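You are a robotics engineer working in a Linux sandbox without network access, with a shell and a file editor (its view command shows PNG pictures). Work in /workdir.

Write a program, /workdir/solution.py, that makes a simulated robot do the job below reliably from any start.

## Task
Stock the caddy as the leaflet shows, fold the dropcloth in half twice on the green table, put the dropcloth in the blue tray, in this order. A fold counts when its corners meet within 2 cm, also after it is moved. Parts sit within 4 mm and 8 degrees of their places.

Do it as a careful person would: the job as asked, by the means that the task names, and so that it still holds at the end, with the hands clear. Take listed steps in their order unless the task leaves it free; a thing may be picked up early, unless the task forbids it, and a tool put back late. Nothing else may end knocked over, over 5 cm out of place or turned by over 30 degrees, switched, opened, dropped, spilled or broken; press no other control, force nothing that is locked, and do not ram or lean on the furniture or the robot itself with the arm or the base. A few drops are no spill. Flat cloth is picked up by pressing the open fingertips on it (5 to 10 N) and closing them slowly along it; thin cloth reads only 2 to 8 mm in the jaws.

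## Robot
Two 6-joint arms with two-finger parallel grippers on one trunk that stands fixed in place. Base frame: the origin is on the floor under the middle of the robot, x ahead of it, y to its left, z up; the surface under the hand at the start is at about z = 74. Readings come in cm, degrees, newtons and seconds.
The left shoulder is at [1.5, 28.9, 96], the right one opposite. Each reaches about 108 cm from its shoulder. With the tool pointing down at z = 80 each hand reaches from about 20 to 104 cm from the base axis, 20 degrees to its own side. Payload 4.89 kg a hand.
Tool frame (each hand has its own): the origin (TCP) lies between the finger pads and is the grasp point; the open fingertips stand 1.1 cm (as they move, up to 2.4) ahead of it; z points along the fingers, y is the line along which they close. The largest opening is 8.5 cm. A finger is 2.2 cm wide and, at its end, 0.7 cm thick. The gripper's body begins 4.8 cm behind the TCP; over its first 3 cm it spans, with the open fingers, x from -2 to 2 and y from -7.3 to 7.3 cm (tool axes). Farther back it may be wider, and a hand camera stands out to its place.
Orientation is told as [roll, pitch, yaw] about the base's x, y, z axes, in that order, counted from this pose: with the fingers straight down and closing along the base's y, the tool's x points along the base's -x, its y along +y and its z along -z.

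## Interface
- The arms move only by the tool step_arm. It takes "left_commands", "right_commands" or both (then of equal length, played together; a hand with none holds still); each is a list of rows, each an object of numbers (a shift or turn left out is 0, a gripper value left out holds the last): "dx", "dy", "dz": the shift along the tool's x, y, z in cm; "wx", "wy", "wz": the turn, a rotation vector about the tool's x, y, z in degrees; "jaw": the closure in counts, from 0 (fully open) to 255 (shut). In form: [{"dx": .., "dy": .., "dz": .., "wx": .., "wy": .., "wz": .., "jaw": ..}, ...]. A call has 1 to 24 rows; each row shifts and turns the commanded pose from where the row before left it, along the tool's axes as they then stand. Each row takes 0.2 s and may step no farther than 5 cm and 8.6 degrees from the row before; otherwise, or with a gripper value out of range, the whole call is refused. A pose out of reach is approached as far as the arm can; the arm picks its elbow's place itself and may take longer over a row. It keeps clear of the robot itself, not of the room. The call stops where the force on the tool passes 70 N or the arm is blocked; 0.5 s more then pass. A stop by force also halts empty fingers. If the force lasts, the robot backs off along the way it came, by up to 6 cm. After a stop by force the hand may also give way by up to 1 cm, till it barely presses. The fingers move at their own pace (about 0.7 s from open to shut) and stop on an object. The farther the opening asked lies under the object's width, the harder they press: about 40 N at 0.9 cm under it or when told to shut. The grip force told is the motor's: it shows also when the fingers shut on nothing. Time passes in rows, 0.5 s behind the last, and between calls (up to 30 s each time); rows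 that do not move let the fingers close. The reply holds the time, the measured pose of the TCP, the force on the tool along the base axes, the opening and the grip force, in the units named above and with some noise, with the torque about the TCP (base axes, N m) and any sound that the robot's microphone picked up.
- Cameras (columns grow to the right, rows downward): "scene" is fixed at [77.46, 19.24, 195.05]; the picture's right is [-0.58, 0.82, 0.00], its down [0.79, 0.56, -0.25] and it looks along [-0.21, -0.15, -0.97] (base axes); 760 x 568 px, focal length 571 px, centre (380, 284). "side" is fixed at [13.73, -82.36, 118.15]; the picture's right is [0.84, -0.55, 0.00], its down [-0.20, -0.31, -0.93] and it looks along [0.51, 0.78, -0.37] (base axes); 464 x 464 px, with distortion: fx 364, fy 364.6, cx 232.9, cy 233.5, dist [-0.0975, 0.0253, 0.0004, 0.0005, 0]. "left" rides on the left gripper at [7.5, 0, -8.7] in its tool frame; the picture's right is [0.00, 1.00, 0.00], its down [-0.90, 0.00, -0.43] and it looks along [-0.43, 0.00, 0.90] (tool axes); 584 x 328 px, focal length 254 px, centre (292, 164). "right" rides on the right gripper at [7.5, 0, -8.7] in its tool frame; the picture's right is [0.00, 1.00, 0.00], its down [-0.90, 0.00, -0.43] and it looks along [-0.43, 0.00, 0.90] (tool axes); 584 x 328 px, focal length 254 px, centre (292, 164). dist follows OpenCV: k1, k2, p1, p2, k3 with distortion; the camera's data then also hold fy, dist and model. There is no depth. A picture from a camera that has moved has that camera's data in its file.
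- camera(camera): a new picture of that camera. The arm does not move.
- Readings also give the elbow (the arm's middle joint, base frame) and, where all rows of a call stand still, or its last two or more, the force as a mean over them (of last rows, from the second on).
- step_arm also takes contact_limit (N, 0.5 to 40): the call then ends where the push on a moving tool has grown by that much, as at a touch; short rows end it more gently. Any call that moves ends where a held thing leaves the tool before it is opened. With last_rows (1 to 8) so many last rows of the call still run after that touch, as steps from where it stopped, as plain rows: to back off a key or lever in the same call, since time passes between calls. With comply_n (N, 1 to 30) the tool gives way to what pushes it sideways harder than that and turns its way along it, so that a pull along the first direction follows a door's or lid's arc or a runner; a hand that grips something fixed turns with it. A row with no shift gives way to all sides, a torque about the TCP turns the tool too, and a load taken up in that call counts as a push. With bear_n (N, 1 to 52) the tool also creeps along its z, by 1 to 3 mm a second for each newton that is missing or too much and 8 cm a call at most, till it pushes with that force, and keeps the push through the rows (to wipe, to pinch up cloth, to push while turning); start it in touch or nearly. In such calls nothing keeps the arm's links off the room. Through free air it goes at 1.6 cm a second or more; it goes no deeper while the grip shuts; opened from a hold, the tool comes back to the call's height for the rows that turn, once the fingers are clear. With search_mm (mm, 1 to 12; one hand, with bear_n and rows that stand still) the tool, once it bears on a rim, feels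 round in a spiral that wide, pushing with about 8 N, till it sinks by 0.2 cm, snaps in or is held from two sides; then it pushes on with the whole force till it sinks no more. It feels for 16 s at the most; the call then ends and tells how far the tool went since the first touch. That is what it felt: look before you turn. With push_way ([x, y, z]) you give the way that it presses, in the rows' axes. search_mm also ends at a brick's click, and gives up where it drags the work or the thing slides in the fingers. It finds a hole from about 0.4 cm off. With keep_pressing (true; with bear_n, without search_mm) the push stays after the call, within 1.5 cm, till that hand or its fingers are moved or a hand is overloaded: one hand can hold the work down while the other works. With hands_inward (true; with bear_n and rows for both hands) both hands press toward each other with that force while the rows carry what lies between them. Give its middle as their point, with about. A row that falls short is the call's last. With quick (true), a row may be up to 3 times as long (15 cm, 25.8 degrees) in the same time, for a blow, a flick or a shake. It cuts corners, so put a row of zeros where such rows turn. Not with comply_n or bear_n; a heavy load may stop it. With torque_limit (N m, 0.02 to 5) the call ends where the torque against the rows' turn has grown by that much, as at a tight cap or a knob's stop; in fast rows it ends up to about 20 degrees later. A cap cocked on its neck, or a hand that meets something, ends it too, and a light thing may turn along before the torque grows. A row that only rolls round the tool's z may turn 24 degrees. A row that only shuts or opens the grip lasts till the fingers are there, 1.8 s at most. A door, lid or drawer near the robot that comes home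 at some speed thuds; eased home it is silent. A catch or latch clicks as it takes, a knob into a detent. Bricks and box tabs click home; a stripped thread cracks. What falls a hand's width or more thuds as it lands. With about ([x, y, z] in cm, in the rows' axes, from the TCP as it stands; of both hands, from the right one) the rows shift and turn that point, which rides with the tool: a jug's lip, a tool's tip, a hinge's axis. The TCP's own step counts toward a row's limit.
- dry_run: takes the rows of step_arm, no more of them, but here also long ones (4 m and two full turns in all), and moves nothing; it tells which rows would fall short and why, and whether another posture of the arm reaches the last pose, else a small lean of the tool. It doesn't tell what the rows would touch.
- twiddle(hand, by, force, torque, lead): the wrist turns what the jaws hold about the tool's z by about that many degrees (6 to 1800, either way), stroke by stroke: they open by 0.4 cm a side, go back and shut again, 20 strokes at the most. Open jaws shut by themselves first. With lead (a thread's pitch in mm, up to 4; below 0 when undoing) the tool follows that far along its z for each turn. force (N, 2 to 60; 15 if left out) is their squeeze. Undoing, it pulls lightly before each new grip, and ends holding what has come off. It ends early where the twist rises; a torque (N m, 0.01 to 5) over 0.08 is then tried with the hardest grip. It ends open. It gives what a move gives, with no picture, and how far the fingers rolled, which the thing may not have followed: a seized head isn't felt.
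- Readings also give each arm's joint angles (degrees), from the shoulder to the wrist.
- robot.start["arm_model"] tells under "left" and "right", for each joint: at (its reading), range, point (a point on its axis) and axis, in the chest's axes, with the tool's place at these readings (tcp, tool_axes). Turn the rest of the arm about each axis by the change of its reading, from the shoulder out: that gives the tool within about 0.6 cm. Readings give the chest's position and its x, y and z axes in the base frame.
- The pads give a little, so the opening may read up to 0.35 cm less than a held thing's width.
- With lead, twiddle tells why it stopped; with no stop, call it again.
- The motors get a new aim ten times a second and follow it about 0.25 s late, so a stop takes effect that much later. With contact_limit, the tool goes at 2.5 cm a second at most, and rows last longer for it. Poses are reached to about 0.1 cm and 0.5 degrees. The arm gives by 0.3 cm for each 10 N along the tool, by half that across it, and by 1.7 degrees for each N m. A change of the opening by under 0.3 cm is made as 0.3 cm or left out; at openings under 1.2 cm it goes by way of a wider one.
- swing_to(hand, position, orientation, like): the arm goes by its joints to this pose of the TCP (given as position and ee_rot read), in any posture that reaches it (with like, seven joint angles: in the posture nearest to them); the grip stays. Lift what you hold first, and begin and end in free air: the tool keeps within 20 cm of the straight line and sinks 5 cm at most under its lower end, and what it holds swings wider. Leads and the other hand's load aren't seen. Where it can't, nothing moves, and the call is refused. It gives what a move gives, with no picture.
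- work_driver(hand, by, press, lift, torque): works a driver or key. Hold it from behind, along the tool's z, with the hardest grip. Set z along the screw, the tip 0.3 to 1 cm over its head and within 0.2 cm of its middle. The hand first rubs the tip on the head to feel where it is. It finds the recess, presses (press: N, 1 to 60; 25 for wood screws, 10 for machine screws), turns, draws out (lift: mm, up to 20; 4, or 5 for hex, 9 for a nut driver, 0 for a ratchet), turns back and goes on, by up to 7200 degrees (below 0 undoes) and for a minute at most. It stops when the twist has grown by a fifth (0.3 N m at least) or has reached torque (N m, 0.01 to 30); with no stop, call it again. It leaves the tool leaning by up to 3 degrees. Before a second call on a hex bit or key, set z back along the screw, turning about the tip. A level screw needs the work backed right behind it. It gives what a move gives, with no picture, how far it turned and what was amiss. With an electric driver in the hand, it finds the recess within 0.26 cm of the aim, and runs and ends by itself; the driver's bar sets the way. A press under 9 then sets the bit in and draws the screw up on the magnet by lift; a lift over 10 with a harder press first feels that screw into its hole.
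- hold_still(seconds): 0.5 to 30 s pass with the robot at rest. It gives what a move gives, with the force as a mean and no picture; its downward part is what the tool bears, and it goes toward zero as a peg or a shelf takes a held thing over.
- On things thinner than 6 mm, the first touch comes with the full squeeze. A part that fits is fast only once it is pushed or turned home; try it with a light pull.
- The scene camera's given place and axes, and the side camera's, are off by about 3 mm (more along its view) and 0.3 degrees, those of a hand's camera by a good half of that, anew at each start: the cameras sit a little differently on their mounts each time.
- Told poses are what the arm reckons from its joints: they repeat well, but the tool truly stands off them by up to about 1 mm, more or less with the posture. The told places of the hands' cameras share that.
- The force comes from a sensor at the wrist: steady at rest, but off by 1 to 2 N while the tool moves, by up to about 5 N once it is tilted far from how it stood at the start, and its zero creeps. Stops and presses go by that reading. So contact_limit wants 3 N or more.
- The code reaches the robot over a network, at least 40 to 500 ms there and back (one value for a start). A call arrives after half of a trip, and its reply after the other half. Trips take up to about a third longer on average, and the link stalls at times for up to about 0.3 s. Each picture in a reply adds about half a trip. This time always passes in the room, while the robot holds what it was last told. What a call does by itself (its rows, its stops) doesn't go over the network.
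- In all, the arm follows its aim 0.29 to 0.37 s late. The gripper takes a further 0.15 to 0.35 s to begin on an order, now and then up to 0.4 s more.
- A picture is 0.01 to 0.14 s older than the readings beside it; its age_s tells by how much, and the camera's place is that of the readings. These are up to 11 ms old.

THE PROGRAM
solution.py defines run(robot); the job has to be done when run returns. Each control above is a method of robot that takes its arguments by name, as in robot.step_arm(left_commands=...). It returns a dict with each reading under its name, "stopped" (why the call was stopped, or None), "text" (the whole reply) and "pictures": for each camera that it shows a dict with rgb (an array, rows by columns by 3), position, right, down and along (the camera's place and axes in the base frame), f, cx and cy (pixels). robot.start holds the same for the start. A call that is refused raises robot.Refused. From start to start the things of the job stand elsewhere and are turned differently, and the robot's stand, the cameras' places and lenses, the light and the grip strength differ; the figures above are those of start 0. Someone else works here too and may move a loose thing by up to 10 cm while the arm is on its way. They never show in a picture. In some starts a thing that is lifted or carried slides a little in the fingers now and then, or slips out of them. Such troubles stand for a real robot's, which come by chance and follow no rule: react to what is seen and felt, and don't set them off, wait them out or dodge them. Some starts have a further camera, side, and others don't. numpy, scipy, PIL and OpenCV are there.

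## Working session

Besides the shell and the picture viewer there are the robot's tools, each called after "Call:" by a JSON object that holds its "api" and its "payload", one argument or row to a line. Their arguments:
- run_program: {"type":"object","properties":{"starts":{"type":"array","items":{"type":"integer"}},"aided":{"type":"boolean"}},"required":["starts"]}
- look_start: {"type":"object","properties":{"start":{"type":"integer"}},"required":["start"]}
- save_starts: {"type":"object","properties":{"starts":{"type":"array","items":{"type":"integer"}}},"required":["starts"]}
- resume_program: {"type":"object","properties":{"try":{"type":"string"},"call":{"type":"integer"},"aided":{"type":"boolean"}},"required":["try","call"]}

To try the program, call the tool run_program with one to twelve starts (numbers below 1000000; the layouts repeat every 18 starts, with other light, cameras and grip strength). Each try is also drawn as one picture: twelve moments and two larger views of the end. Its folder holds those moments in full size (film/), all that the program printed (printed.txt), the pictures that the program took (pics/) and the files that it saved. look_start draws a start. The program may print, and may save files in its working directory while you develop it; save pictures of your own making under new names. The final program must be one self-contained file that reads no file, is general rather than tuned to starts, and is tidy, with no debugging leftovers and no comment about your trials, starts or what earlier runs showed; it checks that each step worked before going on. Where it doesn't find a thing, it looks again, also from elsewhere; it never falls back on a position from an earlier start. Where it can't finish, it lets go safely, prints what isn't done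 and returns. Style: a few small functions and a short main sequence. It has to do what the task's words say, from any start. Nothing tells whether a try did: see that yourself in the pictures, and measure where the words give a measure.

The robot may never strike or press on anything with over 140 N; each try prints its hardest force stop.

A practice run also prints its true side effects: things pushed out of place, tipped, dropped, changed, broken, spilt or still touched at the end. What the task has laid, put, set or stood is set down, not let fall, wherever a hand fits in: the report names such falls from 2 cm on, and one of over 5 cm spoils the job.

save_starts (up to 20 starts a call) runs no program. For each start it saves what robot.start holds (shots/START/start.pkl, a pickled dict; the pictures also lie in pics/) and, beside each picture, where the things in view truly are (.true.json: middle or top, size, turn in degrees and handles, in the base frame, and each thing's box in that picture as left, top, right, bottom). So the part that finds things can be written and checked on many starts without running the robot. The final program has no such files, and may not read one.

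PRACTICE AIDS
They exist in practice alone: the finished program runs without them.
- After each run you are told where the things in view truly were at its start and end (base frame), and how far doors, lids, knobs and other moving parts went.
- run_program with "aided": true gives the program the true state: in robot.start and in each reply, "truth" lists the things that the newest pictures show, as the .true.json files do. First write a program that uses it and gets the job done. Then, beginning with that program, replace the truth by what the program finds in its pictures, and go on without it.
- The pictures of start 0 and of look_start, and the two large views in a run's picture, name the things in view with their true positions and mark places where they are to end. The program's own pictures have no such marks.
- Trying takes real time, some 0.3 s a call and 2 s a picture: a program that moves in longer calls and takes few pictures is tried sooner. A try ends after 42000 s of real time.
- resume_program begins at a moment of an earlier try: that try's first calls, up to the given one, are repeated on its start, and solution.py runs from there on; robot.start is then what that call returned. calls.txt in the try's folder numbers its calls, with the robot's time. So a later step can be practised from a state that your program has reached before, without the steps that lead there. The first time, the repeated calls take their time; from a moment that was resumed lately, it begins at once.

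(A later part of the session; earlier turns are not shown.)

```bash
cd /workdir && cat src/p6_cloth.py
```

```text
# ---------------------------------------------------------------- holding the cloth

Pinch = namedtuple("Pinch", "xy yaw turn opening bias", defaults=[np.zeros(2)])
Plan = namedtuple("Plan", "hold lifting laying")
FOLDED_SIZE = {1: (25.5, 35.3), 2: (18.0, 25.7)}


class Missed(Setback):
    """A pinch has caught no cloth."""


def lane(bench):
    """The y of the middle of the free table between the caddy and the tray."""
    return min((bench.caddy[1] + 13.6 + corners_of(bench.tray)[:, 1].min()) / 2, bench.caddy[1] + 41)


def obstacles(bench):
    """The things on the table; of the tray, its four walls."""
    half = bench.tray.half + bench.tray.radius
    walls = [bench.tray._replace(xy=placed(vec(side * (half - 0.3) * axis, 0), bench.tray.xy, bench.tray.yaw)[:2],
                                 half=(half - 0.3) * axis[::-1], radius=0.3) for axis in np.eye(2) for side in (-1, 1)]
    return bench.solids()[1:] + walls


def has_room(arms, bench, ways):
    """Whether the hands keep clear of the table, of the things on it and of each other on their ways."""
    outside, solids = hand_points(4.5), obstacles(bench)
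    tools = {hand: [between(*pair, share) for pair in zip([arms.aim[hand]] + way, way) for share in (0.25, 0.5, 0.75, 1)]
             for hand, way in ways.items()}
    hands = np.array([[spread_out(tool, outside) for tool in way] for way in tools.values()])
    return (hands[..., outside[:, 2] < -2, 2].min() > TABLE + 0.5 and gap(hands, solids).min() > 0.5
            and all(forearm_room(hand, tool, solids) > 0.5 for hand in tools for tool in tools[hand][3::4])
            and (len(hands) == 1 or norm(hands[0][:, ::2, None] - hands[1][:, None, ::2]).min() > 4))


def possible(arms, bench, ways):
    return has_room(arms, bench, ways) and arms.reaches(ways)


def lies_clear(bench, end, direction, length, width):
    """Whether cloth of this size that reaches back from a place would lie on the free table."""
    border = placed(frame(length / 2, width / 2, TABLE + 1, -length / 2)[:, 0], end, heading(direction))
    return gap(border, obstacles(bench)).min() > 0.8 and border[:, 0].min() > bench.corner[0] + 1


def look_down(arms, targets, height):
    """Pictures of the table around a target for each hand."""
    ways = {}
    for hand, xy in targets.items():
        rise(arms, hand)
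        for pitch, lower in ((15, 0), (5, 0), (-5, 0), (-15, 0), (-25, 0), (-35, 0), (28, 0), (15, 10)):
            axes = tool_axes(0, pitch)
            eye = vec(xy - (height * np.tan(np.radians(13 - pitch)), 0), TABLE + height - lower)
            if arms.reaches({hand: [Pose(eye - axes @ CAMERA_MOUNT, axes)]}):
                ways[hand] = [Pose(eye - axes @ CAMERA_MOUNT, axes)]
                break
    if ways:
        arms.go(ways, width=1.5)
    return [arms.look(hand) for hand in targets]


def park(arms, bench, hand):
    """Take a hand out of the other one's way."""
    rise(arms, hand)
    arms.move(hand, Pose(vec(42, lane(bench) + SIDE[hand] * 50, 112), tool_axes()))


def find_tray(arms, bench):
    pictures, tray = [], None
    for shift in ((0, 0), (-10, 0), (14, 0), (0, 12), (0, -12)):
        pictures += look_down(arms, {LEFT: (tray.xy if tray else bench.corner + (28, 100)) + shift}, 45)
        tray = see_tray(pictures, bench)
        if tray and np.abs(tray.half - (14.9, 10.9)).max() < 0.6:
            bench.tray = tray._replace(half=tray.half - 0.6)
            note("tray", tray)
            return
    raise Unfinished("the blue tray was not found")


def look_at_cloth(arms, bench):
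    """The cloth's outline, from as many views as it takes to see all of it."""
    pictures, sheet = [], None
    centre = vec(bench.caddy[0] + 8, lane(bench))
    for shift in ((0, 0), (12, 0), (-11, 0), (4, 20), (0, -14)):
        pictures += look_down(arms, {hand: centre + shift + (0, SIDE[hand] * 15) for hand in HANDS}, 50)
        sheet = see_cloth(pictures, bench)
        if sheet and sheet.whole:
            break
    if sheet is None:
        raise Unfinished("the cloth is not on the table")
    note("sheet", sheet.area, sheet.whole, [(tip.xy, tip.flaw) for tip in sheet.tips if tip.flaw < 1.2], truth(arms, "seen") is None)
    return sheet


def look_past(arms, bench, holder):
    """The cloth that trails behind the hand that holds it, as seen by the other hand."""
    hand, pictures = OTHER[holder], []
    for back in (23, 42):
        target = vec(max(fingertips_of(arms, holder)[0][0] - back, 30), lane(bench) + SIDE[hand] * 5)
        pictures += look_down(arms, {hand: target}, 54)
        pictures[-1].hide(spread_out(arms.aim[holder], hand_points(1)))
    sheet = see_cloth(pictures, bench)
    if sheet is None:
        raise Setback("the cloth does not lie where it was drawn")
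    note("sheet", sheet.area, sheet.whole, [(tip.xy, tip.flaw) for tip in sheet.tips if tip.flaw < 1.2], truth(arms, "seen") is None)
    return sheet


def fingertips_of(arms, hand):
    """The place of a hand's shut fingertips, and their height over the table."""
    point = spread_out(arms.aim[hand], vec(0, 0, fingertip(0)))
    return point[:2], point[2] - TABLE


def fingertips_at(xy, height, axes, opening=0.0):
    """The tool pose with the fingertips' lowest edge at this height over the table."""
    return Pose(vec(xy, TABLE + height + 1.1 * abs(axes[2, 0])) - axes[:, 2] * fingertip(opening), axes)


def tipped(axes, swing):
    """Tool axes with the fingers swung toward a level direction, by as many degrees as that is long."""
    return turn([swing[1], -swing[0], 0]) @ axes


def reaching(hand, xy, height, axes):
    """Like fingertips_at, but with the fingers swung outward or inward as far as the arm needs to get there."""
    out = xy - SHOULDER[hand]
    for lean in range(0, 50, 3):
        cos, sin = toward(lean)
        if np.hypot(norm(out) - 26.7 * sin - 10 * cos, TABLE + height - 96 + 26.7 * cos - 10 * sin) < 80:
            break
    return fingertips_at(xy, height, tipped(axes, unit(out) * (lean - 2.3 * max(0, 30 - norm(out)))))


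def pinch_at(hand, xy, direction, yaw, opening):
    """A pinch that has this yaw once it is turned so that a direction in the cloth points to the other hand's side."""
    turning = wrap(-90 * SIDE[hand] - heading(direction))
    return Pinch(xy, yaw - turning, turning, opening)


def kept(arms, hand):
    """The hold that a hand has already, as a pinch that is to be turned square."""
    yaw = wrap(heading(arms.aim[hand].axes[:, 1]) - 90)
    return Pinch(fingertips_of(arms, hand)[0], yaw, -wrap(yaw, 90), 0)


def approach(tool, pinch):
    """The way from a pose down to a pinch; it keeps to its own side at first."""
    low = fingertips_at(pinch.xy, 0, tipped(tool_axes(pinch.yaw), 2.5 * pinch.bias), pinch.opening)
    x, y, z = tool.place - low.place
    return [shifted(low, offset) for offset in ((0.2 * x, 0.6 * y, max(0.6 * z, 14)), (0, 0, 13), (0, 0, 3), (0, 0, 1.5), (0, 0, 0))]


def retreat(hand, tool):
    """The way out of the cloth that a hand has laid down."""
    out = shifted(tool, (0, 0, 1.2) - 3.5 * tool.axes[:, 2])
    x, y, z = spread_out(out, vec(0, 0, fingertip(0)))
    return [out, reaching(hand, vec(x, y), z - TABLE + 12, tool_axes(heading(tool.axes[:, 1]) - 90))]


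def holds_cloth(arms, hand):
    return 0.08 < arms.width(hand) < 2.5 and arms.squeeze(hand) > 2


def in_turn(stages):
    return {hand: [stage[hand] for stage in stages] for hand in stages[0]}


class Hold:
    """Pinches of one or both hands that carry the cloth as one, and swing it to face a given way."""

    def __init__(self, pinches, facing=0, rise=0, stretch=0):
        ends = [pinches[hand].xy for hand in HANDS if hand in pinches]
        self.pinches, self.facing, self.middle = pinches, facing, np.mean(ends, axis=0)
        self.across = heading(ends[0] - ends[-1])
        self.span = np.hypot(norm(ends[0] - ends[-1]), rise) + stretch

    def at(self, xy, height, share=1, tilt=(0, 0)):
        """The hands' poses with the middle between their fingertips at a place, after a share of the swing."""
        half = toward(self.across + wrap(self.facing + 90 - self.across) * share) * self.span / 2
        return {hand: reaching(hand, xy + SIDE[hand] * half, height, tipped(tool_axes(pinch.yaw + (pinch.turn + self.facing) * share), tilt))
                for hand, pinch in self.pinches.items()}

    def lifting(self, xy, height):
        """Stages that lift the cloth and swing it to hang at a place."""
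        return [self.at(self.middle + (xy - self.middle) * share, min(height, limit), share)
                for share, limit in ((0, 28), (0.3, 50), (0.65, height), (1, height))]

    def drawing(self, bench, start, end, hang, low, tilt=0):
        """Stages that draw the hanging cloth onto the table, so that all its layers trail straight behind the hands.

        Where it hangs beyond the table's near edge, that edge sweeps it back; elsewhere it touches down at a glance.
        """
        direction = unit(end - start)
        first = [(0, hang - 9)] if start[0] < bench.corner[0] - 4 else [(0, hang + 2), (12, hang - 3)]
        return ([self.at(start + direction * ahead, height) for ahead, height in first]
                + [self.at(end - direction * back, low + rest, 1, -direction * tilt) for back, rest in ((4, 1.5), (0, 0))])

    def ways(self, arms, stages):
        """The hands' ways down to their pinches and on through the stages."""
        return {hand: (approach(arms.aim[hand], pinch) if pinch.opening else [arms.aim[hand]] * 5) + [stage[hand] for stage in stages]
                + retreat(hand, stages[-1][hand]) for hand, pinch in self.pinches.items()}


def present_hold(arms, hands, facing=0):
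    return Hold({hand: kept(arms, hand) for hand in hands}, facing)


def play(arms, shifts, widths=None, **options):
    """Shift the hands row by row, in base axes, and keep their aims up to date."""
    jaws = [{"jaw": jaw_counts(width)} for width in widths] if widths else [{}] * 24
    arms.send({hand: [row_between(arms.aim[hand], shifted(arms.aim[hand], shift)) | jaw for shift, jaw in zip(steps, jaws)]
               for hand, steps in shifts.items()}, **options)
    for hand, steps in shifts.items():
        arms.aim[hand] = arms.pose(hand) if arms.reading["stopped"] else shifted(arms.aim[hand], np.sum(steps, axis=0))


def gather(arms, pinches, opening):
    """Shut the fingers slowly with their tips kept on the table; in a pinch with a bias, only one finger travels."""
    widths = [*np.arange(opening, 1.3, -0.45), 0]
    steps = [(0, 0)] + [((before - after) / 2, fingertip(after) - fingertip(before)) for before, after in zip(widths, widths[1:])]
    play(arms, {hand: [vec(pinch.bias * slide, lift) for slide, lift in steps + [(0, 0)] * 2] for hand, pinch in pinches.items()},
         widths[1:] + [0] * 3)


def take_hold(arms, pinches, force):
    """Press the open fingertips on the cloth and gather it between them."""
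    opening = next(iter(pinches.values())).opening
    ways = {hand: approach(arms.aim[hand], pinch) for hand, pinch in pinches.items()}
    arms.go({hand: way[:-1] for hand, way in ways.items()}, step=(4.8, 4.8, 3.5, 1.6), width=opening)
    note("", peek(arms, pinches, "over"))
    idle = {hand: arms.force(hand)[2] for hand in pinches}
    arms.follow({hand: way[-1:] for hand, way in ways.items()}, step=0.35, contact_limit=force + 4)
    for _ in range(6):
        lack = {hand: force + idle[hand] - arms.force(hand)[2] for hand in pinches}
        if max(map(abs, lack.values())) < 2.5:
            break
        play(arms, {hand: np.outer((1, 0, 0), (0, 0, -0.03 * lack[hand])) for hand in pinches})
    for _ in range(3):
        gather(arms, pinches, opening)
        opening = min(map(arms.width, pinches))
        if not arms.reading["stopped"]:
            break
    arms.follow({hand: [shifted(arms.aim[hand], (0, 0, 2.5))] for hand in pinches}, step=1)
    note("PINCH", [(hand[0], pinch.xy, pinch.yaw, arms.width(hand), arms.squeeze(hand)) for hand, pinch in pinches.items()], peek(arms, pinches, "pinched"))
    if not all(holds_cloth(arms, hand) for hand in pinches):
        let_go_of_cloth(arms, pinches)
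        raise Missed("the fingers did not get hold of the cloth")


def let_go_of_cloth(arms, hands):
    note("RELEASE", [(hand[0], *fingertips_of(arms, hand), arms.width(hand)) for hand in hands])
    arms.grip(hands, 3.2)
    arms.go({hand: retreat(hand, arms.aim[hand]) for hand in hands}, step=(1.5, 4), width=4.5)


def lead(arms, stages, step):
    """Move the hands that hold the cloth through stages."""
    if stages:
        arms.go(in_turn(stages), step=step)
        if not all(holds_cloth(arms, hand) for hand in stages[0]):
            raise Setback("the cloth has slipped out of the fingers")


def handle(arms, bench, plans, force=8):
    """Pinch the cloth, lift it and lay it by the first plan that has room and is in reach; returns its hold."""
    plan = next((plan for plan in plans if possible(arms, bench, plan.hold.ways(arms, plan.lifting + plan.laying))), None)
    if plan is None:
        raise Setback("there is no room to handle the cloth")
    note("PLAN", plans.__name__, [pinch.xy for pinch in plan.hold.pinches.values()], plan.hold.facing, plan.hold.span, [pose.place for pose in plan.lifting[-1].values()], [pose.place for pose in (plan.lifting + plan.laying)[-1].values()])
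    fresh = {hand: pinch for hand, pinch in plan.hold.pinches.items() if pinch.opening}
    if fresh:
        take_hold(arms, fresh, force)
    lead(arms, plan.lifting, 3.8)
    note("", peek(arms, plan.hold.pinches, "hung", 1))
    lead(arms, plan.laying, 2.5)
    return plan.hold


def put_down(arms, bench):
    """After a setback: lay whatever the hands still hold of the cloth on the free table."""
    hands = [hand for hand in HANDS if holds_cloth(arms, hand)]
    for hand in set(HANDS) - set(hands):
        arms.grip([hand], 3.2)
        park(arms, bench, hand)
    if hands:
        hold, middle = present_hold(arms, hands), vec(bench.caddy[0] + 10, lane(bench))
        arms.go(in_turn([hold.at(hold.middle, 30, 0), hold.at(middle - (8, 0), 50), hold.at(middle + (14, 0), 6)]), step=3)
        let_go_of_cloth(arms, hands)


# ---------------------------------------------------------------- opening the cloth

def pinch_tip(hand, tip, way=1):
    return pinch_at(hand, tip.xy + tip.inward * 4.1, tip.inward * way, 0, 5.5)


def reachable(arms, bench, hand, pinch):
    return possible(arms, bench, {hand: approach(arms.aim[hand], pinch)})


def first_xs(bench):
    """Where to hang the cloth before it is drawn onto the table: beyond the near edge, if the arms reach there."""
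    return max(bench.corner[0] - 8, 19) + vec(0, 3, 8, 14)


def trailing_plans(arms, bench, sheet):
    """Ways for the left hand to hang the cloth from a tip and draw it over the table, so that its lowest corner trails."""
    for way, tip in product((1, -1), sorted(sheet.tips, key=lambda tip: -tip.quality - tip.xy[1] / 50)):
        pinch = pinch_tip(LEFT, tip, way)
        for x, short in product(first_xs(bench), (0, 6)) if reachable(arms, bench, LEFT, pinch) else ():
            hold, start = Hold({LEFT: pinch}), vec(x, lane(bench) - 9)
            end = vec(max(bench.caddy[0] + 40, 80) - short, bench.caddy[1] + 56)
            yield Plan(hold, hold.lifting(start, 58), hold.drawing(bench, start, end, 49, 17))


def short_edges(sheet, held):
    """Flat corners whose short edge runs to the place where the cloth is held, each with that edge's direction."""
    for tip, side in product(sheet.tips, (1, -1)):
        if tip.flaw < 1.0 and 23 < norm(tip.xy - held) < 34.8:
            run = straight_run(sheet.outline, tip.xy, side, 18) - tip.xy
            note("edge?", tip.xy, tip.flaw, norm(tip.xy - held), norm(run), unit(run) @ unit(held - tip.xy))
            if norm(run) > 10 and unit(run) @ unit(held - tip.xy) > 0.93:
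                yield tip.xy, unit(run), toward(heading(run) + 90 * side)


def hanging_plans(arms, bench, sheet, holder, laid):
    """Ways for the free hand to take a second corner, and for both hands to hang the cloth between them.

    The best pinch lies along the short edge that leads to the holder; failing that, the farthest tip is taken.
    """
    hand, (held, height) = OTHER[holder], fingertips_of(arms, holder)
    edges = short_edges(sheet, held) if laid else ()
    tips = sorted((tip for tip in sheet.tips if norm(tip.xy - held) > 21), key=lambda tip: 1.5 * min(tip.flaw, 2) - norm(tip.xy - held))
    for pinch in [*(pinch_at(hand, corner + 1.8 * along + 3.6 * inward, along, yaw * SIDE[hand], 5)
                    for (corner, along, inward), yaw in product(edges, (90, -90))),
                  *(pinch_tip(hand, tip, way) for tip, way in product(tips, (1, -1)))]:
        hold = Hold({holder: kept(arms, holder), hand: pinch}, 0, height)
        for x in (36, 44) if reachable(arms, bench, hand, pinch) else ():
            yield Plan(hold, hold.lifting(vec(max(x, bench.corner[0] + 4), bench.caddy[1] + 45), 50 if hold.span < 36 else 42), [])


def pull_taut(arms):
    """Draw the hands apart till the cloth between them is just taut; returns how far apart they are then."""
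    def apart(by, **options):
        arms.follow({hand: [shifted(arms.aim[hand], (0, SIDE[hand] * by / 2, 0))] for hand in HANDS}, **options)

    def tension():
        return (arms.force(RIGHT)[1] - arms.force(LEFT)[1]) / 2

    if tension() < 3:
        apart(max(1, 55 - present_hold(arms, HANDS).span), step=0.3, contact_limit=3.5)
    note("TAUT", present_hold(arms, HANDS).span, tension())
    apart(-np.clip(0.12 * (tension() - 2), 0, 2))
    note("EASED", present_hold(arms, HANDS).span, tension(), peek(arms, HANDS, "taut", 1))
    return present_hold(arms, HANDS).span


def shake(arms):
    """Shake loose the corners that have stayed on top of the hanging cloth."""
    play(arms, dict.fromkeys(HANDS, np.outer((6, 0, -12, 0, 12, 0, -12, 0, 6, 0), (1, 0, 0))), quick=True)
    note("SHAKEN", peek(arms, HANDS, "shaken", 1))


def spreading_plans(arms, bench, span):
    """Ways to draw the cloth that hangs between the hands onto the table."""
    cx, cy, _ = bench.caddy
    if span > 36:
        hang, low = 30, 7
        ends = [(vec(cx + far, max(cy + 19 + span / 2, lane(bench)) + side), 0) for far, side in product((28, 24), (0, 3))]
    else:
        hang, low = 45, 4
        ends = [(vec(far, cy + side), facing) for far, facing, side in product(np.arange(max(cx + 39, 81), cx + 32, -3), (0, 7, 14), range(36, 54, 3))]
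        ends = [(end, facing) for end, facing in ends if lies_clear(bench, end - 3 * toward(facing), toward(facing), 38, CLOTH_WIDTH)]
    for x, (end, facing) in product(first_xs(bench), ends[:8]):
        hold, start = present_hold(arms, HANDS, facing), end - toward(facing) * (end[0] - x) / toward(facing)[0]
        yield Plan(hold, [hold.at(start, hang + 7)], hold.drawing(bench, start, end, hang, low))


def spread(arms, bench, sheet, holder, laid):
    """Hang the cloth between the holder and a new pinch and lay it; tells whether that pinch lies along a short edge."""
    hand = OTHER[holder]
    pinch = handle(arms, bench, hanging_plans(arms, bench, sheet, holder, laid)).pinches[hand]
    on_edge = abs(pinch.yaw + pinch.turn) > 45
    span = pull_taut(arms)
    if not on_edge:
        shake(arms)
    handle(arms, bench, spreading_plans(arms, bench, span))
    return on_edge and 24 < span < 36 and arms.width(hand) < 0.34


def open_out(arms, bench, sheet):
    """Pass the cloth from corner to corner between the hands till it lies flat.

    A pinch along a short edge lets the cloth hang without a twist, so it is kept till the edge's other end is found.
    """
    park(arms, bench, RIGHT)
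    handle(arms, bench, trailing_plans(arms, bench, sheet))
    holder, patience, laid = LEFT, 0, False
    for _ in range(10):
        sheet = look_past(arms, bench, holder)
        if find_hem(sheet) is not None:
            break
        try:
            patience = 3 if spread(arms, bench, sheet, holder, laid) else max(0, patience - 1)
            holder, laid = OTHER[holder] if patience in (0, 3) else holder, True
            let_go_of_cloth(arms, [OTHER[holder]])
        except Missed as setback:
            print(f"dropcloth: {setback}")
    let_go_of_cloth(arms, [holder])


# ---------------------------------------------------------------- folding the cloth

def folding_plans(bench, ends, length, lanes, finish):
    """Ways to pinch both ends of a fold line, hang the cloth doubled from it and draw it back onto the table."""
    along, hang = unit(ends[0] - ends[1]), length / 2 - 2.5
    for x, y, yaws, tilt in product(first_xs(bench), lanes, ((90, -90), (90, 90), (-90, 90), (-90, -90)), (25, 10)):
        start, end = vec(x, y), vec(finish, y)
        hold = Hold({hand: pinch_at(hand, point - SIDE[hand] * 2 * along, -SIDE[hand] * along, yaw, 5)
                     for hand, point, yaw in zip(HANDS, ends, yaws)}, 0, 0, 0.4)
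        if lies_clear(bench, end + (3, 0), vec(1, 0), finish - bench.corner[0], norm(ends[0] - ends[1]) + 1):
            yield Plan(hold, hold.lifting(start, hang + 5), hold.drawing(bench, start, end, hang, 1.2, tilt))


def folded_corners(sheet, folds):
    """The near left and right, then the far left and right corner of the cloth, if it has the shape of so many folds."""
    corners, misfit = fit_rectangle(sheet.outline)
    near, far = corners = np.array([pair[np.argsort(-pair[:, 1])] for pair in corners[np.argsort(corners[:, 0])].reshape(2, 2, 2)])
    sides = np.array([norm(far - near), norm(corners[:, 0] - corners[:, 1])])
    note("FOLD", folds, sides[0], sides[1], misfit)
    return corners if misfit < 1.2 and np.abs(sides.T - FOLDED_SIZE[folds]).max() < 1.2 else None


def fold_lengthwise(arms, bench, hem):
    """Make the first fold, half the cloth's length from the hem."""
    ends = hem + toward(heading(hem[0] - hem[1]) - 90) * CLOTH_LENGTH / 2
    finish = np.clip(62, bench.corner[0] + 29, bench.corner[0] + 36)
    handle(arms, bench, folding_plans(bench, ends, CLOTH_LENGTH, lane(bench) + vec(0, 2, -2), finish))
    let_go_of_cloth(arms, HANDS)


def fold_across(arms, bench, corners):
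    """Make the second fold, and lay it in line with the tray with the first fold on the left."""
    lanes = bench.caddy[1] + vec(31, 34, 37, 40)
    in_line = bench.tray.xy[0] + (bench.tray.xy[1] - lanes[0]) * np.tan(np.radians(bench.tray.yaw)) / 2
    finish = np.clip(in_line + 6, max(bench.corner[0] + 21, 48), min(bench.corner[0] + 36, 72))
    handle(arms, bench, folding_plans(bench, corners.mean(1)[::-1], CLOTH_WIDTH, lanes, finish))
    let_go_of_cloth(arms, HANDS)


def carrying_plans(bench, corners):
    """Ways for the left hand to take all layers by their closed side, and to draw them lengthwise over the tray's rim."""
    left, right = corners.mean(0)
    inward = unit(right - left)
    pinch = pinch_at(LEFT, left + 2.6 * inward, inward, 0, 7)._replace(bias=inward)
    for outside, side in product((22, 19), (-90, 90)):
        hold, way = Hold({LEFT: pinch}, bench.tray.yaw + side), toward(bench.tray.yaw + side + 90)
        start = bench.tray.xy - outside * way
        lifting = [hold.at(hold.middle - 4 * inward, 14, 0), hold.at(hold.middle, 29, 0), hold.at(start, 29), hold.at(start, 23)]
        yield Plan(hold, lifting, [hold.at(bench.tray.xy + ahead * way, height) for ahead, height in ((-12, 18), (4, 5), (9.5, 1.3))])


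def put_in_tray(arms, bench, corners):
    park(arms, bench, RIGHT)
    find_tray(arms, bench)
    handle(arms, bench, carrying_plans(bench, corners), 10)
    let_go_of_cloth(arms, [LEFT])
    sheet = see_cloth(look_down(arms, {LEFT: bench.tray.xy}, 45), bench)
    note("IN TRAY", sheet and (sheet.area, gap(sheet.outline @ np.eye(2, 3) + (0, 0, TABLE + 2), [bench.tray]).max(), fit_rectangle(sheet.outline)))
    if not (sheet and 340 < sheet.area < 520 and gap(sheet.outline @ np.eye(2, 3) + (0, 0, TABLE + 2), [bench.tray]).max() < 0.5):
        raise Setback("it does not lie folded in the tray")


def stow_cloth(arms, bench):
    """Open the cloth, fold it twice and put it in the tray; begin again wherever it does not look as it should."""
    find_tray(arms, bench)
    steps, done = (fold_lengthwise, fold_across, put_in_tray), 0
    for _ in range(24):
        try:
            sheet = look_at_cloth(arms, bench)
            corners = folded_corners(sheet, done) if done else find_hem(sheet)
            note("STATE", done, corners is not None, score(arms, done))
            if corners is None:
                done = 0
                open_out(arms, bench, sheet)
            else:
                steps[done](arms, bench, corners)
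                done += 1
        except Setback as setback:
            print(f"dropcloth: {setback}")
            put_down(arms, bench)
        if done == len(steps):
            return
    raise Unfinished("the dropcloth is not folded and in the tray")
```

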